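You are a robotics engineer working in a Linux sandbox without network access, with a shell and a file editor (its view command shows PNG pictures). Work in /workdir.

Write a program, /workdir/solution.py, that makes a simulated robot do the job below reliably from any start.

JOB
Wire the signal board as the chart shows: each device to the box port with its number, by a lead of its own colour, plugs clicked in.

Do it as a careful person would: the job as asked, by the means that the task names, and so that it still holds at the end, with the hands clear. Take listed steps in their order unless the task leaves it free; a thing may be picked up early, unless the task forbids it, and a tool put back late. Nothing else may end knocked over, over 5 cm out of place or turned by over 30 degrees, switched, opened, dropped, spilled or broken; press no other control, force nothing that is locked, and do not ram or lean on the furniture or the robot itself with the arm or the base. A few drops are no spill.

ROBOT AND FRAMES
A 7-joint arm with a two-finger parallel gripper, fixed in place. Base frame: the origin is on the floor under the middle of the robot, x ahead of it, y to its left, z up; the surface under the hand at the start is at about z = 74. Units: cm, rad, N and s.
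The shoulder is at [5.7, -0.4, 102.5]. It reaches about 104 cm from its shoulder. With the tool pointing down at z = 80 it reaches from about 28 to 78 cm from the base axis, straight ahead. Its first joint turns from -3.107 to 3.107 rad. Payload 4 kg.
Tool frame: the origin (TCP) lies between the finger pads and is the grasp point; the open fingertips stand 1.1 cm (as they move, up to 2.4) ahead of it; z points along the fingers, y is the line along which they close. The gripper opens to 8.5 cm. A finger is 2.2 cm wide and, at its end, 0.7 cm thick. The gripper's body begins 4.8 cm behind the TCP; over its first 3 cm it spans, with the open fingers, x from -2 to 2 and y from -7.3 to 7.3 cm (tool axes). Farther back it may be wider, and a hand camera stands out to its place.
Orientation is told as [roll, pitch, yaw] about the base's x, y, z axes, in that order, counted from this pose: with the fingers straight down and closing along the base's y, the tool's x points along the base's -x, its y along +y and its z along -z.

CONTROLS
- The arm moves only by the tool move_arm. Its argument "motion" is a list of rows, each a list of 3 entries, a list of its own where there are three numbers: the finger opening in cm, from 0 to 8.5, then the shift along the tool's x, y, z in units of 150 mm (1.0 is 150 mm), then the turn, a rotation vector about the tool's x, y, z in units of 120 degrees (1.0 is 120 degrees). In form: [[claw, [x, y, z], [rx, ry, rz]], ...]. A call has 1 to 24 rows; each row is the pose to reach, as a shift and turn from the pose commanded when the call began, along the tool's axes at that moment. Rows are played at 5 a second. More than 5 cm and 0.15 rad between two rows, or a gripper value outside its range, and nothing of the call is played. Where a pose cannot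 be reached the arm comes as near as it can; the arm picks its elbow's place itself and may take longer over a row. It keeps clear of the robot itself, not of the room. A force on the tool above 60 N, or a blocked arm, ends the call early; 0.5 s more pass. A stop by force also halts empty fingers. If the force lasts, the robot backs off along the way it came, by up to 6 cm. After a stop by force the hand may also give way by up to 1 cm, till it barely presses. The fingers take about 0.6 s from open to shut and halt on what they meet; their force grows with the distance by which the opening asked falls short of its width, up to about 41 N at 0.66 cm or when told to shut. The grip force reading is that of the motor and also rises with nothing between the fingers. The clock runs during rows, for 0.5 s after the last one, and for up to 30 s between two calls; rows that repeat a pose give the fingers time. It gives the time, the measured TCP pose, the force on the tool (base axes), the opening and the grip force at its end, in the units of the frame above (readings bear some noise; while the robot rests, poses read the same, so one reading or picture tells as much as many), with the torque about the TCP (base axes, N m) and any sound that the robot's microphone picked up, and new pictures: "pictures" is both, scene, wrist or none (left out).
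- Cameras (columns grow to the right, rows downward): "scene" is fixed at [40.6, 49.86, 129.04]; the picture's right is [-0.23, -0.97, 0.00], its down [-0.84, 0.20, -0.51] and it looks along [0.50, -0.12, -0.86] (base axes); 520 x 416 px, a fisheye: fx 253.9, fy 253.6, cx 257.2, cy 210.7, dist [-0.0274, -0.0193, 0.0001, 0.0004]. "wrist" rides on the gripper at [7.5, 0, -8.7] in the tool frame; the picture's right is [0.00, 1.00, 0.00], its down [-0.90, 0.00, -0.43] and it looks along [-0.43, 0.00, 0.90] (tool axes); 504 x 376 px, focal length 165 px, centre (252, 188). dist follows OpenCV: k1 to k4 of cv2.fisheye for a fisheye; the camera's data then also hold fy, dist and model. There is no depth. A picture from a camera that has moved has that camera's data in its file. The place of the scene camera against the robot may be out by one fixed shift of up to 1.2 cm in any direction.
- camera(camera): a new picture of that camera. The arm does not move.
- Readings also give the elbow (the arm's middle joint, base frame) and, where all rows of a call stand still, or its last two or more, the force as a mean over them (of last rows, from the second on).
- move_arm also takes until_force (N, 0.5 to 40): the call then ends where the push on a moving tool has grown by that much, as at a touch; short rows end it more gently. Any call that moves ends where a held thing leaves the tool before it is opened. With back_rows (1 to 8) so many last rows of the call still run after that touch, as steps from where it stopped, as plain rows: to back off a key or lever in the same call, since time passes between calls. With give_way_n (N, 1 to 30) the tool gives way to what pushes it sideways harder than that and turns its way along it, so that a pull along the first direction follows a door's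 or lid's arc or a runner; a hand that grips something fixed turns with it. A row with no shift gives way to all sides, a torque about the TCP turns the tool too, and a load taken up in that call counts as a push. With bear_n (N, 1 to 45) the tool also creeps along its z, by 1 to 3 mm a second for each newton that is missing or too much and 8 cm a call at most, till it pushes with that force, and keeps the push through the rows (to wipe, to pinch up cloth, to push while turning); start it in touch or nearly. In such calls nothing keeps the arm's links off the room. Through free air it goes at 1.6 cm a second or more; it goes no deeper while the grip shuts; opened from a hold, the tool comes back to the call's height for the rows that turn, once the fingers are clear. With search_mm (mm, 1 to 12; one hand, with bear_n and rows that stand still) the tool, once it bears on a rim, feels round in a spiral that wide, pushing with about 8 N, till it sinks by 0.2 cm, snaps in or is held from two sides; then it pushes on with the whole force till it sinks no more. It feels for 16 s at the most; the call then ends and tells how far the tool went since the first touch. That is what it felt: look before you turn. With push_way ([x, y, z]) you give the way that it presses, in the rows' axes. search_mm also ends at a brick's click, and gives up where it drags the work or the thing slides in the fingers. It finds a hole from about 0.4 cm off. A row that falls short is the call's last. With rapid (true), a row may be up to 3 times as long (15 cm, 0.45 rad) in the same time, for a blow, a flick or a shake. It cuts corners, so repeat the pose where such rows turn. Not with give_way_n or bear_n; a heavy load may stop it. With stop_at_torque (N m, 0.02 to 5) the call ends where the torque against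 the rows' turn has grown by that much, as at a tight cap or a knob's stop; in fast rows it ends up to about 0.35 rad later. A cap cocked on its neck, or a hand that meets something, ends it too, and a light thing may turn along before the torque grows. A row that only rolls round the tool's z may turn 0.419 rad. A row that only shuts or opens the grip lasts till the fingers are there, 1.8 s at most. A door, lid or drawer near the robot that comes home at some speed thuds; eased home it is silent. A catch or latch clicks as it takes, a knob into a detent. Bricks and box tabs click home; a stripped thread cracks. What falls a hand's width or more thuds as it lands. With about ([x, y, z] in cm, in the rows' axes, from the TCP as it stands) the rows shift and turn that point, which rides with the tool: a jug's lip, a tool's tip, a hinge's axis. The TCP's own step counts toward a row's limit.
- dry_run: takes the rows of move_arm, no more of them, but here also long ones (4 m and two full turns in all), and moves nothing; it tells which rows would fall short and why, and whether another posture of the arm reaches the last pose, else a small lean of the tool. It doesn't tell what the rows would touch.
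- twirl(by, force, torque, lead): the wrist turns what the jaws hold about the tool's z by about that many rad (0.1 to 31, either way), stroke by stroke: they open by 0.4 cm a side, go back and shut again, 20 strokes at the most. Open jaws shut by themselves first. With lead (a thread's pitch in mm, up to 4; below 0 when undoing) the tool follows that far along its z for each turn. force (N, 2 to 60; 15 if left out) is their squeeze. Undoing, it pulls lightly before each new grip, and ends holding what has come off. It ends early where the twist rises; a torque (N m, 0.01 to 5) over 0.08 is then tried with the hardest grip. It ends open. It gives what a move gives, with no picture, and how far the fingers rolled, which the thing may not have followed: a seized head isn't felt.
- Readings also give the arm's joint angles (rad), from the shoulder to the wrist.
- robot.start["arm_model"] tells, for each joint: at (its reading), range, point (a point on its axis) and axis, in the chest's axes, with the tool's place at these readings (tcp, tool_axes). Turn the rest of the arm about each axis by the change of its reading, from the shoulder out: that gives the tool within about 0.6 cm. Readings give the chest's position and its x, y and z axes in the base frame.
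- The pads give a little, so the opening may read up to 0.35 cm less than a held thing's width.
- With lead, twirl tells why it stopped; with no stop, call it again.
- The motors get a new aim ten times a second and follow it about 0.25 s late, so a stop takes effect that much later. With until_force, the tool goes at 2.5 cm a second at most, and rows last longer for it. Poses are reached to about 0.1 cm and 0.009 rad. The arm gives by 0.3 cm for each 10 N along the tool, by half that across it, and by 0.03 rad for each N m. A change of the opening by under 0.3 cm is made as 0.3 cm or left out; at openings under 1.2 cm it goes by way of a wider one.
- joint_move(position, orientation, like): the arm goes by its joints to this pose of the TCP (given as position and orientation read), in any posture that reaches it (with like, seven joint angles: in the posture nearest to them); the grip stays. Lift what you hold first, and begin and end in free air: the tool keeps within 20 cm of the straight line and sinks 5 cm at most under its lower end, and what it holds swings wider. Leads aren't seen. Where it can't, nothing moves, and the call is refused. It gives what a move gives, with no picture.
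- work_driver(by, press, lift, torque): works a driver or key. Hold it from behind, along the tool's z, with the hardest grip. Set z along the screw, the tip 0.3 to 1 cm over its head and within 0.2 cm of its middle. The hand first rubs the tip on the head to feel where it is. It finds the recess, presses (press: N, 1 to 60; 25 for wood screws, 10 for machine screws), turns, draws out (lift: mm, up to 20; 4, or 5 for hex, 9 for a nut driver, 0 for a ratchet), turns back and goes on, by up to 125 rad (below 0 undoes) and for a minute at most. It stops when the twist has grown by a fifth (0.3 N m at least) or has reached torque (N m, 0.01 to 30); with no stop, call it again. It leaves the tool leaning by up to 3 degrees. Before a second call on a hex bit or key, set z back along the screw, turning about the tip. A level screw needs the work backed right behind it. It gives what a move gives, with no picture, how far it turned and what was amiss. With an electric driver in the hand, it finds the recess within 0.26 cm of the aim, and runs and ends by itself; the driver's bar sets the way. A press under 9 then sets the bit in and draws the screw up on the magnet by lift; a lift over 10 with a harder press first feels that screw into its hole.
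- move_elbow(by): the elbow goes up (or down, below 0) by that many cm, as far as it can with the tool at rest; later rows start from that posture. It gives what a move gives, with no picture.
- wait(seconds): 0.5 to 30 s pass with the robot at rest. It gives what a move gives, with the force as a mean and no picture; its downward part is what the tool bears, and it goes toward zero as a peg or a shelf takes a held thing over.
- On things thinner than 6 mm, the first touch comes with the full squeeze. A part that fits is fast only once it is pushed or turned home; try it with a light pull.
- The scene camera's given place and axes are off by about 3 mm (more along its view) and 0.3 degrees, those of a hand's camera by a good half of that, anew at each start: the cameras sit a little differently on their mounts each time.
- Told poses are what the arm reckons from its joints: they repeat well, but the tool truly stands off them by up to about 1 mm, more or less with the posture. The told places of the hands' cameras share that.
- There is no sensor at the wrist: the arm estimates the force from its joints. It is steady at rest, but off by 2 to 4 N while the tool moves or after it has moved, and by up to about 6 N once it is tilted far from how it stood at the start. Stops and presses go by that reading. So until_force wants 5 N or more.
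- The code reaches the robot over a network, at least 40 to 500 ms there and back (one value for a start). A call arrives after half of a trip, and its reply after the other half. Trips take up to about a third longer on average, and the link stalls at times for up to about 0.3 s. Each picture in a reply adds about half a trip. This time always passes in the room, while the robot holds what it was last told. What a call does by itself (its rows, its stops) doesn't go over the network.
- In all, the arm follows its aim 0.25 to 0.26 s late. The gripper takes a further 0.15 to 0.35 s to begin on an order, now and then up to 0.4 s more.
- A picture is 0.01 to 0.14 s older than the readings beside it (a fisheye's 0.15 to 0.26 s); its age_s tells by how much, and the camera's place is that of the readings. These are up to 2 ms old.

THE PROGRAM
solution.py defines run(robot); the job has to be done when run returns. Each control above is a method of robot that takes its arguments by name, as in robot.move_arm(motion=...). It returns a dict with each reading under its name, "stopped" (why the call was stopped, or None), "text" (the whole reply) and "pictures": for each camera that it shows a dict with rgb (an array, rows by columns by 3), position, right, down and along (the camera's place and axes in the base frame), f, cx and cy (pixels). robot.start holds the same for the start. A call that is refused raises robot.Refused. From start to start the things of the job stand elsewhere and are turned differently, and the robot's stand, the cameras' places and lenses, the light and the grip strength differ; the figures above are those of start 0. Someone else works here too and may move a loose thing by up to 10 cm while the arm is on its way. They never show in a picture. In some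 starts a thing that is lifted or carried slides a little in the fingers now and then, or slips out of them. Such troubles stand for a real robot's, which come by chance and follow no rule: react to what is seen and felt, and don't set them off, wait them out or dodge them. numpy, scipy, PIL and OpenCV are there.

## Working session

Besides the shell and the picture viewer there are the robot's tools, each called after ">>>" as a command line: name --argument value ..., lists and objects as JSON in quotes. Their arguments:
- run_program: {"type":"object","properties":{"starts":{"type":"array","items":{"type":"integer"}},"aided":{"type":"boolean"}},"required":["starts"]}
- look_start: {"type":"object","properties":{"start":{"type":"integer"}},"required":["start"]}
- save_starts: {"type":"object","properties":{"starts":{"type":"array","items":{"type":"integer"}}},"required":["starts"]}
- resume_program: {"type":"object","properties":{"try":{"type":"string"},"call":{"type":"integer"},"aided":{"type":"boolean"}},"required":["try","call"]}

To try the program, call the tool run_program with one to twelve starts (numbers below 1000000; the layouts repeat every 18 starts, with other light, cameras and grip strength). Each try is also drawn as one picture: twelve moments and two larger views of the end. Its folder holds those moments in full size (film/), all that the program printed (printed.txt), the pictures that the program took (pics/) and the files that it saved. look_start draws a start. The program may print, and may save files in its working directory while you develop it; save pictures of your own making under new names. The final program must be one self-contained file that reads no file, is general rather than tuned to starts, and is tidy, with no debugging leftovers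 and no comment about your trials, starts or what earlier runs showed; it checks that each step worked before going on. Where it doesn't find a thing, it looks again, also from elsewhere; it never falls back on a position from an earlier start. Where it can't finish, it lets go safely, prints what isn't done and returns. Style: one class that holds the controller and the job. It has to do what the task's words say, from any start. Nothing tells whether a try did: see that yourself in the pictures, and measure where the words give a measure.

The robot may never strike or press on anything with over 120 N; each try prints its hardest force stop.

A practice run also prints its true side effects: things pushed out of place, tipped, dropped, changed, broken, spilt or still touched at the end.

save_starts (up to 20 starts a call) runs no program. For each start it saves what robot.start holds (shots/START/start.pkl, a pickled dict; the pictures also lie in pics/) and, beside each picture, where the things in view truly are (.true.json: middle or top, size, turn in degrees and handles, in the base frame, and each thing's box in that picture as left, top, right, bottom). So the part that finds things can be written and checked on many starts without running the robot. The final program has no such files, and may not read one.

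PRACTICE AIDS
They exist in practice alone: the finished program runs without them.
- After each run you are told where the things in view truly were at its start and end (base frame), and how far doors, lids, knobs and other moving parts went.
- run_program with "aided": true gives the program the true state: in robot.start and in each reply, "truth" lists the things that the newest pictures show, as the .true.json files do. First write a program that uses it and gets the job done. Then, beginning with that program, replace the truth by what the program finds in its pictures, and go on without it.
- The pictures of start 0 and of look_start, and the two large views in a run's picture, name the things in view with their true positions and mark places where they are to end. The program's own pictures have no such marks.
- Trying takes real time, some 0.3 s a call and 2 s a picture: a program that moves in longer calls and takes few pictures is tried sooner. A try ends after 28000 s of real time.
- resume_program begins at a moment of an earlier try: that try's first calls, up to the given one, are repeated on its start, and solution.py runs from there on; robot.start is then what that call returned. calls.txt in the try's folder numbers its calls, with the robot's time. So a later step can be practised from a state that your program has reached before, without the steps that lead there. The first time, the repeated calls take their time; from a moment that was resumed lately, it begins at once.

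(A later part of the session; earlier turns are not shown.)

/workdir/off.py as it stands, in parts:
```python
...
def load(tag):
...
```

```bash
cd /workdir && cat src/70_insert*
```

```text
    # -------------------------------------------------------------- plugging

    def upright_poses(self, point, bearings, held=None):
        """Tool poses that hold the plug pin down with its tip at the point, the hand standing off along the bearings."""
        held = held or self.held or USUAL_HOLD
        lean = -np.arctan2(held.way[0], held.way[2])
        axes = attitude(np.column_stack([bearings + np.pi * (lean > 0), 0 * bearings + lean, 0 * bearings]))
        return point - axes @ (held.centre + TIP * held.way), axes

    def rate_bearings(self, socket, held=None):
        """The bearings from which the hand might plug into a socket, and their costs."""
        bearings = np.radians(np.arange(-175, 180, 5))
        positions, axes = self.upright_poses(self.socket_point(socket) - PIN_LENGTH * UP, bearings, held)
        cost = sum(self.pose_cost(positions - back * axes[:, :, 2], axes, READY - 0.5, shyness=0.7) for back in (0, 6))
        finished_side = self.sweep * bearings > 0
        cost += np.abs(np.abs(bearings) - np.pi / 2) + (4.0 * ~finished_side if socket[0] == "device" else 1.2 * finished_side)
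        cost += sum(3 * ramp(np.abs(wrap(bearings - bearing)), 0.6, 0.2) for at, bearing in self.bad_bearings if at == socket)
        return bearings, cost + 3 * ramp(np.abs(bearings), 1.4, 0.7)

    def plan_insertion(self, socket, side=0):
        """The bearing from which the hand best reaches a socket, if need be from the given side."""
        bearings, cost = self.rate_bearings(socket)
        best = int(np.argmin(cost + 7 * (side * bearings < 0)))
        self.trace("insertion", socket, np.degrees(bearings[best]), cost[best])
        if not np.isfinite(cost[best]):
            raise Trouble("the socket cannot be reached")
        return bearings[best]

    def styles_for(self, socket, styles, discount):
        """These ways to pinch a plug, each made dearer by the trouble of reaching the socket in it."""
        extra = []
        for angle in np.radians([lean for lean, _, _ in styles]):
            held = Record(centre=USUAL_HOLD.centre * [np.sign(angle), 1, 1],
                          way=np.array([np.sign(angle) * np.cos(angle), 0, abs(np.sin(angle))]))
            extra.append(min(self.rate_bearings(socket, held)[1].min(), 20))
        return [(lean, flip, wish + more - min(extra) - discount) for (lean, flip, wish), more in zip(styles, extra)]

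    def hover(self, socket, bearing, height):
        positions, axes = self.upright_poses(self.socket_point(socket) + height * UP, np.array([bearing]))
        return self.station(positions[0], axes[0])

    def lane(self):
        return (self.edge + PLATE_SPAN[0]) / 2

    def spot_hanging_end(self, expected):
        """Where the held lead's other plug hangs, at the height expected; None if it does not show."""
        shot = self.shoot()
        u, v = grid(np.arange(-9, 9.1, 0.25), np.arange(-4, 4.1, 0.25))
        centres = expected + np.column_stack([u, v, 0 * u]) @ self.board.axes.T
        circle = level(np.arange(12) * np.pi / 6)
        pixels = self.project(shot, centres[:, None, None] + np.array([0.45 * circle, 1.7 * circle]))
        inside, around = sample(self.tint(shot, self.held.colour) * shot.free, pixels).mean(-1).T
        score = inside - 1.5 * around - 0.025 * np.hypot(u, v)
        for plug in self.loose:
            score[length(pixels.mean((1, 2)) - self.project(shot, plug.centre)) < 7] -= 0.3
        self.trace("HANGS", score.max(), np.array([u[np.argmax(score)], v[np.argmax(score)]]), self.to_board(expected))
        return centres[np.argmax(score)] if score.max() > 0.45 else None

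    def carry_lead(self, socket, bearing, bend, inwards):
        """Hoists a lead by its held plug, stands its free end in front of the board and goes to the device.

        The free end is stood this much nearer to the board than usual; gives that point.
        """
        goal = self.hover(socket, bearing, 2.0)
        side = -np.sign(bearing)
        offsets = np.arange(-4.0, 14.0)
        u = self.lane() + 1.2 + inwards
        spots = np.column_stack([0 * offsets + u, self.slot_v(socket[1]) + side * offsets, 0 * offsets - BOARD_HEIGHT])
        spot = spots[np.argmin(np.abs(offsets - 8) + 20 * ramp(self.room_at(self.from_board(spots)), 5.0, 0.0)), :2]
        along = heading_of(-side * self.board.axes[:, 1])
        slant = goal[4] + np.radians(42)
        inner = PLATE_SPAN[0] - 3

        def over(u, v, height, heading, lean):
            """The station from which the free end hangs over this spot."""
            offset = 7.5 * level(heading) - 2.0 * bend * level(heading - np.pi / 2)
            return np.array([*(self.from_board([u, v, height]) + offset), heading, lean, 0.0])

        def hoist(here):
            chains, extra = [], []
            u0, v0, _ = self.to_board(here[:3] - 7.5 * level(here[3]))
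            beside = u0 > inner and abs(v0) > PLATE_SPAN[2]
            start = np.array([max(u0, inner), np.sign(v0) * max(abs(v0), 30) if beside else v0])
            gate = np.array([inner, np.sign(v0) * 28]) if beside else spot
            for pull, swing, ease in zip(*grid([0.0, 0.3, 0.6, 1.0], [0.0, 0.5], [0.0, 0.35, 0.7])):
                hoisted = over(*(start + pull * (gate - start)), 30, here[3] + swing * (along - here[3]), slant)
                chain = [(here + hoisted) / 2 + [0, 0, 2, 0, 0, 0], hoisted]
                if beside:
                    chain.append(over(*gate, 30, (hoisted[3] + along) / 2, slant))
                chain.append(over(*spot, 29, along, slant))
                chains.append([here] + [self.eased(station, ease) for station in chain]
                              + [self.eased(over(*spot, 26.5, along, slant - 0.28), ease / 2)])
                extra.append(20 * pull + 10 * swing + 15 * ease)
            return chains, np.array(extra)

        def land(here):
            touching = here - [0, 0, 4, 0, 0.05, 0]
            stood = [over(*spot, height, along, goal[4] * share) for height, share in ((11, 1.0), (13, 0.7), (15, 0.3))]
            return [[here, touching, low, goal + [0, 0, 2.5, 0, 0, 0], goal] for low in stood], np.array([0, 10, 20])

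        if not self.take_route(hoist):
            raise Trouble("there is no way to the front of the board")
        self.note(self.robot.wait(seconds=3))
        expected = self.from_board([*spot, 26.5 - HANGING_LENGTH])
        seen = self.spot_hanging_end(expected)
        error = 0 if seen is None else (seen - expected) @ self.board.axes[:, 0]
        if abs(error) > 0.8:
            self.glide(self.aim[0] - np.clip(error, -6, 6) * self.board.axes[:, 0], step=0.45, rest=4)
        self.trace("hanging")
        if not self.take_route(land, step=1.5):
            raise Trouble("there is no way to the device")
        return self.from_board([*spot, -BOARD_HEIGHT])

    def carry_free_end(self, anchor, socket, bearing):
        """Takes the second plug over the first one to its socket."""
        goal = self.hover(socket, bearing, 2.0)
        base = self.socket_point(anchor)
        raising = np.sign(self.held.way[0])

        def plan(here):
            chains, extra = [], []
            for top, slant in zip(*grid([18.0, 15.0, 12.0], [0.7, 1.0, 0.4])):
                up = np.array([*here[:2], base[2] + 10, here[3], (here[4] + goal[4] + raising * slant) / 2, here[5] / 2])
                up[:2] += 0.2 * (base - here[:3])[:2]
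                over = np.array([*(base + self.board.axes @ [-3, 0, top]), goal[3], goal[4] + raising * slant, 0])
                above = np.array([*goal[:2], base[2] + top - 3, goal[3], goal[4] + raising * 0.35, 0])
                above[:2] += (2 * level(bearing) + 0.2 * (base - goal[:3]))[:2]
                chains.append([here, up, over, above, goal + [0, 0, 3, 0, 0, 0], goal])
                extra.append(3 * (18 - top) + 5 * abs(slant - 0.7))
            return chains, np.array(extra)

        if not self.take_route(plan, rest=2):
            raise Trouble("there is no way to the socket")

    def tip_height(self, socket):
        tip = self.position + self.axes @ (self.held.centre + TIP * self.held.way)
        return tip[2] - self.socket_point(socket)[2]

    def peck(self, socket, position, axes, clear, force):
        """Lowers the pin at one spot till it bears with this force; gives how high its tip then is over the board."""
        over = position + clear * UP
        lifted = np.append(self.aim[0][:2], over[2])
        self.play(self.line(lifted, axes, 1.0) + self.line(over, axes, 1.0, (lifted, axes)))
        self.glide(position + (clear - 0.7 - 0.1 * force) * UP, step=0.12, until_force=force)
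        return self.tip_height(socket)

    def feel_top(self, socket, position, axes, force):
        """The height at which the pin's tip meets the top beside the socket, where no cable lies."""
        surface = self.peck(socket, position - 1.4 * self.board.axes[:, 0], axes, 0.7, force)
        if surface > 0.25:
            surface = min(surface, self.peck(socket, position + 1.15 * self.board.axes[:, 0], axes, surface + 0.4, force))
        return surface

    def find_hole(self, socket, position, axes, surface, count, force):
        """Feels for the socket with the pin at so many spots round a pose; gives the pose that fits, or None."""
        across = axes[:, 1]
        out = np.cross(across, UP)
        spots = np.column_stack(grid(np.arange(-4, 5), np.arange(-2, 3))).astype(float)
        spots[:, 0] += spots[:, 1] % 2 / 2
        spots *= [0.25, 0.21]
        tried = []
        for a, b in spots[np.argsort(np.hypot(spots[:, 0], 1.7 * spots[:, 1]), kind="stable")][:count]:
            shift = a * out + b * across
            height = self.peck(socket, position + shift, axes, surface + 0.05 * force, force)
            tried.append(float(round(height - surface, 2)))
            if height < surface - 0.12 - 0.01 * force:
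                self.trace("PECKS", socket, round(surface, 2), tried, np.array([a, b]), force)
                return position + shift
        self.trace("pecks", surface, tried, force)
        return None

    def straighten(self, socket, offset, surface):
        """Turns the hand about the pin in the socket, as a plug that was found this far off sits askew in the fingers."""
        if length(offset) > 0.2:
            position, axes = self.aim
            pivot = self.socket_point(socket) + (surface - 0.3) * UP
            tilt = turn(np.cross(UP, -0.5 * offset) / TIP)
            self.glide(pivot + tilt @ (position - pivot), tilt @ axes, step=0.3)

    def sweep_aside(self, position, axes, entry):
        """Lifts the plug and slides it low across the socket from the entry's side, to push cables out of its way."""
        start = position + self.board.axes @ entry
        if not np.isfinite(self.pose_cost(start[None], axes[None], READY - 0.5)[0]):
            return False
        lifted = np.append(self.position[:2], position[2] + 4)
        self.play(self.line(lifted, axes, 1.0) + self.line(start + 4 * UP, axes, 1.0, (lifted, axes)))
        self.glide(start + 0.25 * UP, step=0.4, until_force=7)
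        self.glide(position + 0.45 * (position - start) + 0.25 * UP, step=0.4, until_force=8)
        return True

    def push_home(self, socket, surface, pushes):
        """Pushes the plug in, rocking it in widening circles, as it jams unless it stands straight."""
        position, axes = self.aim
        straight = position + axes @ self.held.centre
        log = []
        for radius, force in pushes:
            drift = (self.position + self.axes @ self.held.centre - straight) * [1, 1, 0]
            if not log:
                drift *= 0
            sink = np.clip(0.07 * (force + self.idle - self.reply["ft_force"][2]), 0.05, 0.7)
            position = position - np.clip(0.6 * drift, -0.1, 0.1) - sink * UP
            circle = [(position + radius * level(a), axes) for a in np.linspace(0, 2.25 * np.pi, 10 * (radius > 0))]
            self.play(self.line(position, axes, 0.25) + circle + [(position, axes)])
            log.append("%.2f/%.0f" % (self.tip_height(socket) - surface, self.reply["ft_force"][2] - self.idle))
            if self.clicked or self.tip_height(socket) < surface - PIN_LENGTH - 0.7:
                break
        self.trace("PUSH", self.clicked, " ".join(log), (self.position + self.axes @ self.held.centre - self.socket_point(socket))[:2], (straight - self.socket_point(socket))[:2])
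        self.glide(self.position + 0.05 * UP, axes, step=0.5)
        return self.clicked

    def insert(self, socket, bearing):
        """Plugs the held plug into a socket, lets go and backs away."""
        self.check_hold()
        self.idle = self.reply["ft_force"][2]
        self.clicked = False
        positions, axes = self.upright_poses(self.socket_point(socket), np.array([bearing]))
        position, axes = positions[0], axes[0]
        hole, surface = position, 0.0
        for entry, count, force in PROBES:
            if entry and not self.sweep_aside(hole + min(surface, 0.2) * UP, axes, np.multiply(entry, [1, self.sweep, 1])):
                continue
            surface = self.feel_top(socket, hole, axes, force)
            if surface < -0.3 - 0.025 * force:
                raise Trouble("the plug has turned in the fingers")
            found = self.find_hole(socket, hole, axes, surface, count, force)
            if found is not None:
                hole = found
                self.straighten(socket, hole - position, surface)
                if self.push_home(socket, surface, PUSHES):
                    break
            self.check_hold()
        else:
            self.bad_bearings.append((socket, bearing))
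            raise Trouble("the plug did not click in")
        self.seated.add(socket)
        self.leave(socket, bearing)

    def leave(self, socket, bearing):
        """Lets go of a seated plug; where its lead catches on the hand, notes both of its plugs as strained."""
        self.grip(READY - 0.5)
        self.held = None
        if not self.back_away(socket, bearing):
            wire, = (wire for wire in self.wires if socket in (wire.device, wire.port))
            self.strained.update({end: wire for end in self.seated_of(wire)})
        self.opening = READY

    def back_away(self, socket, bearing):
        """Draws the open fingers off a seated plug and out of reach of the leads; False if one pulled at the hand.

        A lead may have looped round a knuckle.  It slides off when the hand steps
        aside, mostly away from the other row of sockets, so the hand does that at
        a port, and tries other steps wherever it feels a pull.
        """
        position, axes = self.aim
        back, out = -axes[:, 2], level(bearing)
        at_port = socket[0] == "port"
        side = axes[:, 1] * np.sign(axes[:, 1] @ self.board.axes[:, 0]) * (1 if at_port else -1)
        clear = position + 3.5 * back + 0.4 * out
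        legs = np.array([7 * back + 3 * out + 3 * UP, 8 * back + 2 * UP, 3 * back + 7 * UP, 5 * back])
        free = True
        for aside in (6.5, 11.0, -5.0, 0.0) if at_port else (0.0, 6.5, -5.0):
            start = clear + aside * side
            possible = np.isfinite(self.pose_cost(start + np.vstack([np.zeros(3), legs]), np.array([axes] * 5), READY, margin=0.3))
            if possible[0] and possible[1:].any():
                self.glide(clear, axes, step=1.5)
                for goal in (start, start + legs[np.argmax(possible[1:])]):
                    if not self.glide(goal, axes, step=0.5, until_force=7.5) and self.reply["stopped"]:
                        self.trace("SNAG", aside, goal is start, np.array(self.reply["ft_force"]))
                        free = False
                        self.glide(start if goal is not start else clear, axes, step=1.5)
                        break
                else:
                    return free
        self.glide(clear, axes, step=1.5)
        self.glide(clear + 4 * back, step=1.0)
        return free

    def pinch_seated(self, socket, wire, side):
        """Pinches a plug in its socket, in a grasp fit for plugging; gives the bearing of the hand."""
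        self.seated.remove(socket)
        try:
            bearing, tip = self.plan_insertion(socket, side), self.socket_point(socket) - PIN_LENGTH * UP
            positions, axes = self.upright_poses(tip, np.array([bearing]))
            self.bad_bearings.append((socket, bearing))
            self.pinch(Record(colour=wire.colour, centre=tip + TIP * UP, way=-UP),
                       Record(position=positions[0], axes=axes[0], opening=READY, flat=False, for_plugging=True,
                              width=2 * PLUG_RADIUS, info=0), 0.55)
            self.bad_bearings.pop()
        finally:
            self.seated.add(socket)
        return bearing

    def unplug(self, socket, wire):
        """Takes a plug out of its socket again."""
        self.pinch_seated(socket, wire, -wire.bend)
        self.glide(self.aim[0] + 3 * UP, step=1.0)
        if self.popped or self.still_holds():
            self.seated.remove(socket)
        self.popped = False
        self.check_hold()

    def press_again(self, socket, wire):
        """Pushes home a plug that may have been drawn part of the way out."""
        self.trace("PRESS", socket)
        bearing = self.pinch_seated(socket, wire, 0)
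        self.idle, self.clicked = self.reply["ft_force"][2], False
        self.push_home(socket, 0.0, PUSHES[:5])
        self.leave(socket, bearing)
```

```bash
cd /workdir && cat src/80_job* src/99_tail* dev_common.py
```

```text
    # ------------------------------------------------------------------- job

    def trace(self, *words):
        pass

    def survey(self):
        """Finds the board, the chart and the leads, and calibrates the hand's camera on the way."""
        self.take_ready_posture()
        self.grip(READY)
        for x, y in ((58, 6), (58, -20), (58, 30), (45, 0), (72, 0)):
            shot = self.look(np.array([x, y, self.table + BOARD_HEIGHT]), 44, 0, 0.25)
            if shot:
                self.read_white(shot)
                self.board = self.spot_board(shot)
            if self.board:
                break
        else:
            raise Trouble("the board was not found")
        self.chart = Record(origin=self.board.origin, axes=self.board.axes, low=(20, -60, -9), high=(60, 60, 28))
        overview = shot
        for aside in (0, 15, -15):
            shot = self.look(self.from_board([26, aside, 0]), 48, 0, 0.7)
            if shot and self.find_chart(shot):
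                break
        views = [self.look(self.from_board([3, v, 0]), distance, heading, lean) for v, distance, heading, lean in
                 ((4, 20, 1.5, 0.35), (0, 21, 0, 0.1), (0, 20, 0, 0.65), (-4, 20, -1.5, 0.35))]
        height = self.feel_height()
        scans = [self.look(self.from_board([u, v, -BOARD_HEIGHT]), 30, 0, 0.1) for u, v in
                 ((-4, -28), (18, -28), (18, 30), (-4, 30))]
        views, scans = [s for s in views if s], [s for s in scans if s]
        if not self.calibrate(views + scans, height):
            raise Trouble("the board could not be measured")
        self.find_edge(overview)
        self.wires = self.read_wiring(views)
        if not self.wires:
            raise Trouble("the labels could not be read")
        self.sweep = 1 if self.to_board(self.arm.point[0])[1] < 0 else -1
        self.wires.sort(key=lambda wire: self.sweep * wire.port[1])
        u, v = np.meshgrid(np.arange(self.edge - 3, 40, 0.4), np.arange(-60, 60, 0.4), indexing="ij")
        self.ground = self.from_board(np.stack([u, v, 0 * u + 0.3 - BOARD_HEIGHT], -1))
        self.clutter = np.zeros(u.shape, bool)
        for shot in scans:
            self.take_stock(shot)

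    def scan(self, point, distance=28):
        shot = self.look(point, distance, heading_of(point), 0.15, strict=0.5)
        return self.take_stock(shot) if shot else []

    def scan_table(self):
        for u, v in ((-4, -28), (18, -30), (18, 30), (-4, 30), (-12, 0), (30, 36), (30, -36), (4, 48), (4, -48), (17, 0)):
            self.scan(self.from_board([u, v, -BOARD_HEIGHT]), 30)

    def best_of(self, plugs, rate, styles):
        """The plug with the least sum of its rating and its grasp's cost, and that grasp, if it has one."""
        plugs = sorted((plug for plug in plugs if np.isfinite(rate(plug))), key=rate)
        best = (np.inf, plugs[0] if plugs else None, None)
        for plug in plugs:
            grasp = rate(plug) < best[0] and self.any_grasp(plug, styles)
            if grasp and rate(plug) + grasp.cost < best[0]:
                best = (rate(plug) + grasp.cost, plug, grasp)
        return best[1:]

    def search(self, wire, points, rate):
        """Looks round each point in turn for a plug in any attitude; gives the first and its grasp, if it has one."""
        for point, lean in points:
            plugs = self.inspect(wire.colour, point, self.board.axes[:, 1], 8.0, heading_of(self.board.axes[:, 0]), 5.0, lean)
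            plugs = [plug for plug in plugs if np.isfinite(rate(plug))]
            if plugs and self.seated_of(wire):
                plugs = [min(plugs, key=rate)]
            if plugs:
                return self.best_of(plugs, rate, wire.styles)
        return None, None

    def surroundings(self, point):
        """Points on the table that cover the area round this one, nearest first, each with a lean to look at it."""
        u, v, _ = self.to_board(point)
        places = [(np.clip(u + a, self.lane(), 18), v + b, 1 - BOARD_HEIGHT) for a in (0, -11, 11) for b in (0, -11, 11)]
        places = sorted(set(places), key=lambda place: np.hypot(place[0] - u, place[1] - v))
        return [(point, 0.2) for point in self.from_board(places)]

    @staticmethod
    def is_known(plug, others):
        return any(length(plug.centre - other.centre) < 1.2 and plug.way @ other.way > 0.9 for other in others)

    def find_lead(self, wire, bend):
        """A plug of a loose lead of the wire's colour, and a grasp for it if it could be measured and has one.

        Leads in front of the board go first, then those on the side where it is finished, while few arch in the way.
        """
        free_ends = [other.end for other in self.wires if other.colour == wire.colour and len(self.seated_of(other)) == 1]

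        def rate(plug):
            u, v, _ = self.to_board(plug.centre)
            if any(length(plug.centre - end) < 2.5 for end in free_ends):
                return np.inf
            in_lane = u < PLATE_SPAN[0] and abs(v) < PLATE_SPAN[2] + 3
            return u / 3 - 9 * (1.3 if in_lane else self.sweep * np.sign(v)) - 2.5 * bend * self.bend_of(plug)

        while self.stale:
            self.scan(self.stale.pop())
        if wire.end is not None:
            point, wire.end = wire.end, None
            plug, grasp = self.search(wire, self.surroundings(point),
                                      lambda p: np.inf if self.is_known(p, wire.others) else length(p.centre - point) / 2)
            if plug:
                wire.bend = self.bend_of(plug) or wire.bend * (length(plug.centre - point) < 2.5)
                return plug, grasp
        scanned = False
        for _ in range(5):
            plug, grasp = self.best_of([p for p in self.loose if p.colour == wire.colour], rate, wire.styles)
            if plug and (grasp is None or self.missed(plug) >= 2):
                return plug, None
            if plug:
                self.trace("chosen", plug.colour, self.to_board(plug.centre), np.degrees(heading_of(plug.way)), grasp.for_plugging, self.bend_of(plug))
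                rough, heading = plug, heading_of(plug.centre)
                heading += 0.5 * wrap(heading_of(rough.way) - heading) * grasp.for_plugging
                plugs = self.inspect(wire.colour, rough.centre, unit(np.cross(UP, rough.way)), 2.0, heading, 3.5)
                plug, grasp = self.best_of(plugs, lambda p: 3 * length(p.centre - rough.centre), wire.styles)
                if plug is None:
                    self.misses.append(rough.centre)
                    self.forget(rough)
                    self.scan(rough.centre)
            elif scanned:
                places = [(u, v, 1 - BOARD_HEIGHT) for u in (self.lane() + 2, 2, 13) for v in (-22, -11, 0, 11, 22)]
                plug, grasp = self.search(wire, [(point, 0.2) for point in self.from_board(places)], rate)
            else:
                self.scan_table()
                scanned = True
            if plug:
                wire.bend = self.bend_of(plug)
                return plug, grasp
        raise Trouble("no %s lead could be found" % wire.colour)

    def hangs_over_edge(self, point):
        """Whether a lead was last seen crossing the table's front edge near this point."""
        local = self.to_board(self.ground)
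        strip = (np.abs(local[..., 0] - self.edge - 0.3) < 0.5) & (np.abs(local[..., 1] - self.to_board(point)[1]) < 10)
        return self.clutter[strip].sum() >= 3

    def find_free_end(self, wire, anchor):
        """The measured second plug of a lead that has one end in the anchor socket, and a grasp for it."""
        base = self.socket_point(anchor)

        def rate(plug):
            lying = plug.centre[2] < self.table + PLUG_RADIUS + 0.1
            if self.is_known(plug, wire.others) or length(plug.centre - base) > 28 or (lying and self.bend_of(plug)):
                return np.inf
            return length(plug.centre - wire.end) / 4 + 3 * lying + 2 * ramp(plug.way @ unit(base - plug.centre), 0, 0.7)

        places = [place for place in self.surroundings(wire.end) if length(place[0] - base) < 24]
        places.insert(1, (self.from_board([PLATE_SPAN[0] - 0.6, self.to_board(wire.end)[1], 2.5 - BOARD_HEIGHT]), 0.7))
        plug, grasp = self.search(wire, places, rate)
        if grasp:
            return plug, grasp
        wire.inwards = np.clip(wire.inwards + (2.7 if self.hangs_over_edge(wire.end) else -1.5), -2.0, 3.5)
        return None, None

    def take_lead(self, wire):
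        """Takes a loose lead by one plug; False if it first had to be laid within reach."""
        plug, grasp = self.find_lead(wire, -np.sign(self.plan_insertion(wire.device)))
        wire.end = plug.centre
        wire.others = [p for p in self.loose if p.colour == wire.colour and length(p.centre - plug.centre) > 5.5]
        if grasp is None or self.missed(plug) >= 2 or (wire.moves == 0 and (grasp.cost > 10 or plug.score < 0.8)):
            wire.moves += 1
            place = self.draw_aside(plug)
            if place is not None:
                wire.end = place
                return False
        if grasp is None:
            self.forget(plug)
            wire.end = None
            raise Trouble("the plug cannot be got at")
        self.take(plug, grasp)
        self.stale.append(plug.centre - 4 * plug.way)
        self.loose = [p for p in self.loose if p.colour != plug.colour or length(p.centre - plug.centre) > 5.5]
        if not grasp.for_plugging:
            wire.end, wire.moves = self.lay_within_reach(wire.styles, wire.bend), wire.moves + 1
            return False
        self.clutter &= segment_distance(self.ground, plug.centre + 2 * plug.way, plug.centre - 17 * plug.way) > 6
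        return True

    def plug_first_end(self, wire):
        bearing = self.plan_insertion(wire.device, -wire.bend)
        wire.end = self.carry_lead(wire.device, bearing, wire.bend, wire.inwards)
        wire.moves, wire.places = 0, []
        self.insert(wire.device, bearing)

    def seated_of(self, wire):
        return [socket for socket in (wire.device, wire.port) if socket in self.seated]

    def advance(self, wire):
        """Takes the next step that a wire needs."""
        if self.held is not None:
            self.let_go()
        if not self.seated_of(wire):
            wire.styles = self.styles_for(wire.device, STEEP, wire.moves)
            if self.take_lead(wire):
                self.plug_first_end(wire)
            return
        anchor, = self.seated_of(wire)
        socket = wire.port if anchor == wire.device else wire.device
        wire.styles = self.styles_for(socket, SHALLOW, 2 * wire.moves)
        plug, grasp = self.find_free_end(wire, anchor) if wire.moves < 4 else (None, None)
        self.trace("FREE END", self.to_board(wire.end)[:2], plug and (self.to_board(plug.centre) + [0, 0, 4], np.degrees([heading_of(plug.way), np.arcsin(plug.way[2])]), grasp.for_plugging))
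        if plug is None:
            self.forgive(wire.end)
            self.unplug(anchor, wire)
            self.plug_first_end(wire)
            return
        wire.end, wire.moves = plug.centre, wire.moves + 1
        self.take(plug, grasp)
        if grasp.for_plugging:
            bearing = self.plan_insertion(socket)
            self.carry_free_end(anchor, socket, bearing)
            self.insert(socket, bearing)
        else:
            wire.end = self.stand_free_end(wire)

    def let_go(self):
        """Lowers the held plug onto what is under it and opens the fingers; gives its place."""
        tip = self.position + self.axes @ (self.held.centre + TIP * self.held.way)
        self.glide(self.position - max(tip[2] - self.table - PLUG_RADIUS, 0) * UP, step=0.4, until_force=7)
        place = self.position + self.axes @ self.held.centre
        self.withdraw()
        return place

    def recover(self, wire):
        """Gets the hand free after a step that failed, laying down what it holds."""
        if self.held is not None:
            place = self.position + self.axes @ self.held.centre
            if not self.seated_of(wire):
                way = np.linspace(wire.end, place, 1 + int(length(place - wire.end) / 20 + 0.7))
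                self.stale += [np.append(point[:2], self.table) for point in way]
            wire.end = place
            self.grip(0.0)
            if self.still_holds():
                self.glide(self.aim[0] + 4 * UP, step=1.0)
                try:
                    wire.end = self.stand_free_end(wire) if self.seated_of(wire) else self.lay_within_reach(STEEP, wire.bend)
                except Trouble:
                    wire.end = self.let_go()
                return
        self.withdraw()
        if self.awkwardness(self.joints) > 2.5:
            self.take_ready_posture()

    def is_empty(self, shot, socket):
        """Whether a picture from nearly above shows the socket's colourless hole."""
        point, circle = self.socket_point(socket), level(np.arange(12) * np.pi / 6)
        sight = self.eye(shot)[0] - point
        pixels = self.project(shot, point + np.array([0.15 * circle, circle]))
        if length(sight[:2]) > 0.45 * sight[2] or sample(shot.free, pixels).min() < 0.9:
            return False
        hole, ring = np.ptp(sample(shot.rgb / self.white, pixels), axis=-1)
        light = np.percentile(shot.rgb.max(-1)[shot.free > 0], 80)
        return hole.mean() < max(0.48 * np.percentile(ring, 30), 0.07 * light)

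    def check_sockets(self, known):
        """Looks whether a plug has been pulled out, twice if one was heard; the known loose plugs are not that one."""
        heard, self.popped, count = self.popped, False, len(self.seated)
        places = [self.socket_local(socket)[1] for socket in self.seated] or [0.0]
        for u, margin, way in ((6.5, 2, self.sweep), (9.0, -2, -self.sweep)):
            for v in np.linspace(min(places) - margin, max(places) + margin, 2 + int(np.ptp(places) / 8))[::way]:
                shot = self.look(self.from_board([u, v, 0]), 29, heading_of(self.board.axes[:, 0]), 0.1)
                for wire in self.wires if shot else []:
                    for socket in self.seated_of(wire):
                        if self.is_empty(shot, socket):
                            self.trace("EMPTY", socket)
                            self.seated.remove(socket)
                            wire.end, wire.moves = self.socket_point(socket), 0
                            wire.others = [plug for plug in known if plug.colour == wire.colour]
            if len(self.seated) < count or not heard:
                break

    def next_wire(self, last):
        """The wire to work on: the last one while it is under way, else the first that is not done."""
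        waiting = [wire for wire in self.wires if len(self.seated_of(wire)) < 2 and wire.steps < 14]
        if any(wire is last for wire in waiting) and self.seated_of(last):
            return last
        return min(waiting, key=lambda wire: wire.steps // 8, default=None)

    def work(self):
        """Takes step after step till every wire is done and seen to be so, or has used up its steps."""
        wire, unchecked = self.next_wire(None), False
        while wire:
            known = list(self.loose)
            wire.steps += 1
            if not self.attempt(self.advance, wire):
                self.attempt(self.recover, wire)
            unchecked |= self.next_wire(wire) is None
            for _ in range(8):
                if self.strained and not self.popped:
                    socket, its_wire = self.strained.popitem()
                    if socket in self.seated and not self.attempt(self.press_again, socket, its_wire):
                        self.attempt(self.withdraw)
                elif self.popped or unchecked:
                    unchecked = not self.attempt(self.check_sockets, known)
            wire = self.next_wire(wire)

    def attempt(self, step, *arguments):
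        """Whether a step went through; if not, it says why."""
        try:
            step(*arguments)
        except Trouble as trouble:
            print("Trouble:", trouble)
            self.trace("TROUBLE", trouble)
            return False
        return True

    def run(self):
        try:
            self.survey()
            self.work()
        except Trouble as trouble:
            print("Stopped:", trouble)
        try:
            if self.held is not None:
                self.let_go()
            self.glide(self.raised(self.here(), 32, 0, 0)[:3])
        except Trouble as trouble:
            print("The hand could not be taken clear:", trouble)
        undone = [wire.port[1] + 1 for wire in self.wires if len(self.seated_of(wire)) < 2]
        if not self.wires:
            print("Not done: no device is wired.")
        elif undone:
            print("Not done: the leads to ports", ", ".join(map(str, sorted(undone))))
        else:
            print("Every device is wired to its port.")


def run(robot):
    SignalBoardJob(robot).run()


import pickle, time, sys, traceback
np.set_printoptions(precision=2, suppress=True, linewidth=220)
LOG = open("log.txt", "w")
class Counter:
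    def __init__(self, robot, n=0):
        self.__dict__.update(r=robot, n=n, start=robot.start, Refused=robot.Refused, last=None)
    def __getattr__(self, name):
        f = getattr(self.r, name)
        def call(**k):
            self.n += 1
            self.last = f(**k)
            return self.last
        return call
class DevBase(SignalBoardJob):
    def __init__(self, robot, state=None):
        self.t0 = time.time(); self.shots = []
        if state:
            d = pickle.load(open(state, "rb")); n = d.pop("n")
            self.__dict__.update(d); self.robot = Counter(robot, n)
            if "position" in robot.start: self.note(robot.start)
        else:
            super().__init__(Counter(robot))
    def checkpoint(self, name):
        d = {k: v for k, v in self.__dict__.items() if k not in ("robot", "shots", "t0", "reply")}
        d["n"] = self.robot.n
        d["reply"] = {k: v for k, v in self.reply.items() if k != "pictures"}
        pickle.dump(d, open("ck_%s.pkl" % name, "wb")); self.log("CHECKPOINT", name, "call", self.robot.n)
    def log(self, *a):
        print("[%5.0f %4.0f]" % (self.reply["time"], time.time() - self.t0), *a, file=LOG, flush=True)
    def note(self, reply):
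        super().note(reply)
        h = reply.get("heard")
        if h and h != "snap": self.log("HEARD", h, "call", getattr(self.robot, "n", 0))
    def shoot(self):
        s = super().shoot()
        self.shots.append(Record(rgb=s.rgb.astype(np.uint8), f=s.f, tcp=s.tcp, tool=s.tool, centre=s.centre, time=self.reply["time"], joints=self.joints, truth=self.robot.last.get("truth")))
        s.id = len(self.shots) - 1
        return s
    def play(self, poses, opening=None, **o):
        ok = super().play(poses, opening, **o)
        if not ok and not ("until_force" in o and self.reply["stopped"]):
            self.log("play failed:", self.position, self.joints, [l[:160] for l in self.reply["text"].split("\n") if l.startswith(("stopped", "out of"))])
        return ok
    def swing(self, p, a, j):
        t = self.reply["time"]; q = self.joints
        ok = super().swing(p, a, j); self.log("swing", ok, "%.1fs" % (self.reply["time"] - t)); return ok
    def raise_elbow(self):
        t = self.reply["time"]; q = self.joints; p = self.position
        super().raise_elbow(); self.log("elbow", q, "->", self.joints, self.position - p, "%.1fs" % (self.reply["time"] - t))
    def dump(self, **extra):
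        pickle.dump(dict(shots=self.shots, board=self.board, mount=self.mount, chart=self.chart, table=self.table, white=self.white, edge=self.edge, **extra), open("dump.pkl", "wb"))
    def trace(self, *a):
        self.log(*[np.round(x, 2) if isinstance(x, (float, np.floating)) else x for x in a], "#%d" % (len(self.shots) - 1))
    def scene(self):
        return self.robot.camera(camera="scene")
    def things(self, colour, near=None, reach=34, fresh=True):
        r = self.scene() if fresh else self.robot.last
        out = []
        for t in r.get("truth") or []:
            if colour in t["name"] and ("plug" in t["name"] or "lead" in t["name"]):
                c = np.array(t["centre"])
                if near is None or length(c - near) < reach:
                    b = self.to_board(c) + [0, 0, 4]
                    if "plug" in t["name"]: out.append("P(%.1f %.1f %.1f t%d)" % (*b, t.get("tilt", 0)))
                    else: out.append("L(%.0f %.0f %.0f)" % tuple(b))
        return " ".join(out)
    def lead_state(self, A, reply=None):
        r = reply or self.robot.last
        T = r.get("truth") or []
        for t in T:
            if "lead" in t["name"]:
                c = np.array(t["corners"])
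                for cc in (c, c[::-1]):
                    if length(cc[0] - A) < 3.6:
                        ps = [p for p in T if "plug" in p["name"] and length(np.array(p["centre"]) - cc[-1]) < 3.2]
                        ps.sort(key=lambda p: abs(length(np.array(p["centre"]) - cc[-1]) - 2.67))
                        B = np.array(ps[0]["centre"]) if ps else None
                        return cc, B
        return None, None
    def lead_text(self, A, sock):
        cc, B = self.lead_state(A)
        if cc is None: return "unseen"
        s = self.socket_local(sock) - [0, 0, 4]
        f = lambda p: "(%.0f %.0f %.0f)" % tuple(self.to_board(p) - s)
        if B is None: return "tail%s" % f(cc[-1]) + " via " + f(cc[1]) + f(cc[2])
        w = unit(B - cc[-1])
        return "B(%5.1f %5.1f %4.1f h%4d p%3d)" % (*(self.to_board(B - 0.425 * w) - s), np.degrees(heading_of(w)), np.degrees(np.arcsin(w[2]))) + " via " + f(cc[1]) + f(cc[2])
```

```bash
cd /workdir && cp -r src src_050 && python3 sm.py 050 40 | cut -c1-260 | tail -30; grep -n "elbow\|swing\|play failed" runs/050_start40/log.txt | head -20 | cut -c1-250
```

```text
== start 40 
 w0@26/53s pick h-1 d1:1/4 B(-8.4 12 h112 p-24) p0:1/4 SNAG 6.5 True [-5.3  0.4  3.1] #14 SNAG 11.0 True [-5.4 -1.   3.3] #14 PRESS ('port', 0) #14/5 NOCLICK PRESS ('device', 1) #14/5 NOCLICK 
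 w1@117/243s pick h-1 d3:1/3 B(-6.6 -5 h163 p-41) p1:1/3 
 w2@172/359s pick(crude) set h+0 d0:1/2 B(-6.9 12 h152 p-37) p2:3/3 
 w3@249/520s pick(crude) set h+1 d2:1/3 B(-8.4 -0 h169 p-35) p3:2/4 
 w4@324/679s pick e h+0 e d4:1/2 e e B(-11.0 8 h-157 p-25) e e e !there is no way to socket#44 e set e e B(-10.6 1 h-120 p-16) e e e !there is no way to socket#46 e set e e B(-9.5 -5 h-103 p0) e e e !there is no way to socket#48 e set e e B(-10.9 6 h-145 p-25)
1:[    9    3] swing True 8.6s
110:[  704  587] elbow [-1.06  1.29 -0.81  2.29 -0.45  0.35  2.5 ] -> [-0.86  1.12 -0.51  2.3  -0.98  0.58  3.06] [ 0.02 -0.05 -0.04] 2.1s
113:[  719  603] elbow [-1.77 -0.3  -1.6   1.79 -0.34  1.36 -1.33] -> [-1.96 -0.14 -1.97  1.79 -0.17  1.3  -1.54] [0.   0.   0.01] 1.7s
116:[  748  629] elbow [-2.93 -0.68 -2.08  1.74 -0.89  1.56 -0.46] -> [-3.05 -0.59 -2.32  1.74 -0.79  1.44 -0.56] [-0.01  0.04 -0.03] 1.7s
117:[  754  632] elbow [-1.57 -0.62 -2.12  2.15 -0.32  0.81 -0.88] -> [-1.93 -0.46 -2.65  2.15  0.08  0.76 -1.32] [-0.01  0.01 -0.03] 2.1s
120:[  757  635] elbow [-1.77 -0.6  -2.61  1.88 -0.07  0.94 -1.36] -> [-1.85 -0.58 -2.72  1.89  0.01  0.94 -1.44] [-0.01 -0.01  0.  ] 2.0s
124:[  767  643] elbow [-2.16 -0.56 -2.67  2.2   0.01  0.46 -0.3 ] -> [-2.29 -0.53 -2.84  2.2   0.19  0.47 -0.48] [ 0.01  0.   -0.02] 1.4s
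125:[  768  643] elbow [-2.29 -0.53 -2.84  2.2   0.19  0.47 -0.48] -> [-2.29 -0.53 -2.84  2.2   0.19  0.47 -0.48] [-0.01 -0.01 -0.01] 0.9s
127:[  772  648] elbow [-2.19 -0.44 -2.72  2.15  0.11  0.61 -0.37] -> [-2.39 -0.42 -2.97  2.16  0.29  0.62 -0.56] [ 0.01 -0.02 -0.04] 1.7s
129:[  783  658] elbow [-2.48 -0.47 -2.55  2.2  -0.37  0.61  1.15] -> [-2.59 -0.44 -2.71  2.2  -0.24  0.58  1.02] [ 0.01 -0.01 -0.01] 1.6s
130:[  787  661] elbow [-2.34 -0.26 -2.2   2.35 -0.32  0.71  0.38] -> [-2.54 -0.22 -2.44  2.36 -0.21  0.68  0.26] [0.01 0.01 0.01] 1.6s
133:[  791  664] elbow [-2.25 -0.26 -2.54  2.29 -0.24  0.7  -0.1 ] -> [-2.26 -0.26 -2.54  2.29 -0.24  0.7  -0.1 ] [ 0.01 -0.03  0.  ] 1.9s
137:[  800  671] elbow [-2.41 -0.61 -2.6   2.11 -0.22  0.68  0.98] -> [-2.53 -0.58 -2.76  2.11 -0.08  0.66  0.84] [ 0.04 -0.07 -0.07] 1.2s
138:[  802  673] elbow [-2.53 -0.58 -2.76  2.11 -0.08  0.66  0.84] -> [-2.68 -0.56 -2.96  2.12  0.1   0.65  0.66] [-0.01  0.    0.  ] 1.3s
140:[  806  677] elbow [-2.58 -0.47 -2.84  2.08  0.03  0.78  0.74] -> [-2.58 -0.47 -2.84  2.08  0.03  0.78  0.74] [-0.04 -0.01 -0.05] 1.6s
142:[  817  689] elbow [-2.52 -0.52 -2.5   2.17 -0.25  0.63  1.37] -> [-2.64 -0.48 -2.67  2.17 -0.11  0.61  1.22] [-0.01 -0.02 -0.05] 1.8s
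143:[  821  692] elbow [-2.54 -0.3  -2.15  2.33 -0.35  0.73  0.64] -> [-2.66 -0.26 -2.31  2.33 -0.27  0.7   0.55] [ 0.01 -0.01  0.  ] 1.5s
146:[  825  696] elbow [-2.35 -0.26 -2.4   2.32 -0.27  0.7   0.15] -> [-2.64 -0.21 -2.75  2.33 -0.14  0.67  0.  ] [ 0.03 -0.03 -0.01] 2.4s
150:[  839  704] elbow [-2.4  -0.67 -2.61  2.09  0.07  0.67  0.99] -> [-2.71 -0.62 -3.04  2.1   0.45  0.72  0.6 ] [ 0.01  0.01 -0.04] 1.8s
151:[  840  705] elbow [-2.71 -0.62 -3.04  2.1   0.45  0.72  0.6 ] -> [-2.71 -0.62 -3.04  2.1   0.45  0.72  0.6 ] [0.   0.01 0.  ] 0.9s
```

```bash
cd /workdir && tail -42 runs/050_start29/log.txt | cut -c1-220
```

```text
[ 3361 2297] CHECKPOINT w6 call 2129
[ 3361 2297] insertion ('device', 8) 125.0 1.45 #873
[ 3367 2301] chosen yellow [ -3.87 -35.52  -3.2 ] 130.0 False 0 #874
[ 3373 2305] measured [ -3.96 -35.46   0.8 ] [127.61  -0.  ] 0.89 #876
[ 3381 2308] closing #876
[ 3382 2309] grip 1.55 45.1 [-0.03 -0.02  1.74] [-1.    0.01 -0.  ] [0.   0.   0.   0.62 0.   2.9  0.  ] [-52.69   0.23  -0.17] #876
[ 3393 2316] set down [ -8.9 -27.   -3.2] 100.0 0.0 2.08 #876
[ 3393 2317] insertion ('device', 8) 125.0 1.45 #876
[ 3402 2322] measured [ -8.82 -27.03   0.8 ] [99.63 -0.  ] 0.91 #879
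[ 3415 2326] closing #879
[ 3417 2327] grip 1.55 44.9 [-0.5  -0.04  1.86] [ 0.64 -0.    0.77] [50.    0.    0.    0.62 -0.1   2.9  -0.36] [99.27 50.31  0.17] #879
[ 3418 2328] insertion ('device', 8) 125.0 1.49 #879
[ 3427 2336] HANGS 0.86 [1.25 0.5 ] [-10.7 -24.8   2.5] #880
[ 3430 2337] hanging #880
[ 3445 2348] PECKS ('device', 8) 0.02 [-0.31] [0. 0.] 6 #880
[ 3449 2352] PUSH True -0.51/8 -0.70/14 -1.11/13 [-0.03  0.01] [-0.03 -0.03] #880
[ 3476 2364] elbow [-1.55  1.14 -0.92  1.56  0.18  0.96  1.79] -> [-1.19  0.92 -0.23  1.58 -0.52  1.05  2.37] [ 0.01 -0.01  0.08] 3.0s
[ 3491 2377] measured [ -3.3  -20.62   1.29] [-172.02  -21.73] 0.92 #888
[ 3491 2377] FREE END [-10.7 -24.8] (array([ -3.3 , -20.62,   1.29]), array([-172.02,  -21.73]), True) | unseen bend 0 #888
[ 3500 2381] closing #888
[ 3502 2382] grip 1.55 44.8 [-0.13 -0.02  1.93] [-0.91 -0.01  0.4 ] [-24.     0.    15.     0.9   -0.1    2.3    2.32] [14.19 -1.38 13.58] #888
[ 3503 2383] insertion ('port', 6) -95.0 0.22 #888
[ 3522 2399] PECKS ('port', 6) 0.11 [-0.07, -0.33] [-0.25  0.  ] 6 #888
[ 3539 2412] PUSH True -0.47/8 -0.59/15 -0.67/19 -0.71/18 -0.71/19 -0.71/22 -0.71/22 -1.09/18 [0.04 0.13] [0.04 0.19] #888
[ 3552 2417] CHECKPOINT w7 call 2220
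[ 3552 2418] insertion ('device', 5) 140.0 1.82 #888
[ 3558 2422] chosen blue [ 21.28 -18.79  -3.2 ] 100.0 False -1.0 #889
[ 3566 2427] measured [ 21.19 -19.08   0.8 ] [93.75 -0.  ] 0.89 #891
[ 3573 2429] closing #891
[ 3575 2430] grip 1.55 44.5 [0.39 0.02 2.14] [ 0.91  0.   -0.43] [-25.     0.     0.     0.62   0.     2.9    0.43] [ 93.88 -25.15   0.23] #891
[ 3588 2445] set down [  6.1 -30.   -3.2] 40.0 0.0 3.18 #891
[ 3588 2445] insertion ('device', 5) 140.0 1.82 #891
[ 3596 2452] measured [ 11.63 -27.49   0.8 ] [61.04 -0.  ] 0.88 #894
[ 3596 2452] measured [  4.63 -25.21   0.8 ] [83.6  0. ] 0.84 #894
[ 3608 2456] closing #894
[ 3610 2458] grip 1.55 44.7 [-0.54 -0.03  1.85] [0.64 0.   0.77] [50.    0.    0.    0.62 -0.1   2.9  -0.72] [83.57 50.19  0.29] #894
[ 3611 2460] insertion ('device', 5) 140.0 1.81 #894
[ 3623 2472] HANGS 0.75 [3.75 3.5 ] [-10.7 -12.2   2.5] #895
[ 3626 2475] hanging #895
[ 3658 2504] PECKS ('device', 5) -0.03 [-0.02, 0.01, -0.07, -0.01, -0.0, -0.42] [ 0.12 -0.21] 6 #895
[ 3662 2506] PUSH True -0.54/6 -1.09/9 [ 0.15 -0.02] [0.14 0.01] #895
[ 3674 2512] STOPPED
```

```bash
cd /workdir && sed -n 98,116p runs/050_start40/log.txt | cut -c1-250; python3 sm.py 050 29 | cut -c1-420; python3 - <<'E'
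import pickle
s=pickle.load(open('shots/0/start.pkl','rb'))
print(s['arm_model']['range'])
E
```

```text
[  637  531] closing #38
[  638  532] grip 1.56 41.6 [-0.06 -0.02  1.95] [-0.91 -0.    0.41] [-24.     0.   -30.     0.9   -0.1    2.9    1.78] [-22.32  13.75 -24.98] #38
[  639  533] insertion ('port', 3) -90.0 0.19 #38
[  659  555] PECKS ('port', 3) 0.01 [-0.04, -0.34] [-0.25  0.  ] 6 #38
[  667  562] PUSH True -0.49/7 -0.68/17 -0.70/18 -1.07/14 [-0.01  0.08] [0.01 0.13] #38
[  679  568] CHECKPOINT w4 call 324
[  679  568] insertion ('device', 4) -90.0 4.39 #38
[  684  572] chosen red [-12.1    8.13  -3.2 ] 90.0 True 1.0 #39
[  688  576] measured [-12.2    8.12   0.8 ] [87.63 -0.  ] 0.91 #41
[  699  582] closing #41
[  700  583] grip 1.56 41.6 [-0.61  0.03  1.75] [ 0.47 -0.    0.88] [62.    0.    0.    0.62 -0.1   2.9   3.18] [87.81 62.17 -0.29] #41
[  702  584] insertion ('device', 4) -90.0 4.37 #41
[  704  587] elbow [-1.06  1.29 -0.81  2.29 -0.45  0.35  2.5 ] -> [-0.86  1.12 -0.51  2.3  -0.98  0.58  3.06] [ 0.02 -0.05 -0.04] 2.1s
[  718  602] HANGS 0.89 [ 0.5  -0.75] [-10.82   8.     2.5 ] #42
[  718  602] hanging #42
[  719  603] elbow [-1.77 -0.3  -1.6   1.79 -0.34  1.36 -1.33] -> [-1.96 -0.14 -1.97  1.79 -0.17  1.3  -1.54] [0.   0.   0.01] 1.7s
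[  734  620] PECKS ('device', 4) -0.06 [-0.42] [0. 0.] 6 #42
[  737  623] PUSH True -0.57/9 -1.10/10 [-0.02 -0.01] [-0.05  0.  ] #42
[  748  629] elbow [-2.93 -0.68 -2.08  1.74 -0.89  1.56 -0.46] -> [-3.05 -0.59 -2.32  1.74 -0.79  1.44 -0.56] [-0.01  0.04 -0.03] 1.7s
== start 29 
 w0@27/59s pick(crude) play failed: [54.77 -5.31 83.7 ] [-0.48  0.73 -0.42  1.61  0.12  0.87  1.28] ['stopped in row 9: the arm was b !locked; commanded pose is now measured one#11 h-0 d1:1/4 B(-8.7 3 h140 p-28) p0:1/3 
 w1@124/257s pick(crude) set set h+2 d3:3/2 B(-11.7 13 h-179 p-56) e e p1:2/3 
 w2@221/466s pick(crude) e set h+1 d0:1/3 B(-8.4 5 h169 p-36) x p2:2/2 
 w3@320/687s pick(crude) set h+6 d2:1/2 B(-9.2 3 h167 p-23) p3:1/4 
 w4@391/855s pick(crude) !fingers did not close on plug alone#66 SLIP !t tool; commanded pose is now measured one#68 HEARD thud, thud call 421 e e !no red lead could be found#212 e e e e !no red lead could be found#342 e e !no red lead could be found#472 e e e !no red lead could be found#602 e e e e !no red lead could be found#732 e e e !no red lead could be found#862 
 w5@2038/3176s pick(crude) pick set h+2 d6:7/3 B(-7.1 -3 h-154 p-38) p5:2/3 
 w6@2129/3361s pick(crude) set h+1 d8:1/3 e B(-3.3 -21 h-172 p-21) p6:2/8 
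 w7@2220/3552s pick(crude) set h+4 d5:6/2 STOPPED
[[-3.05433, 3.05433], [-2.19911, 2.19911], [-3.05433, 3.05433], [0.03491, 2.53073], [-3.05433, 3.05433], [-2.04204, 2.04204], [-3.05433, 3.05433]]
```

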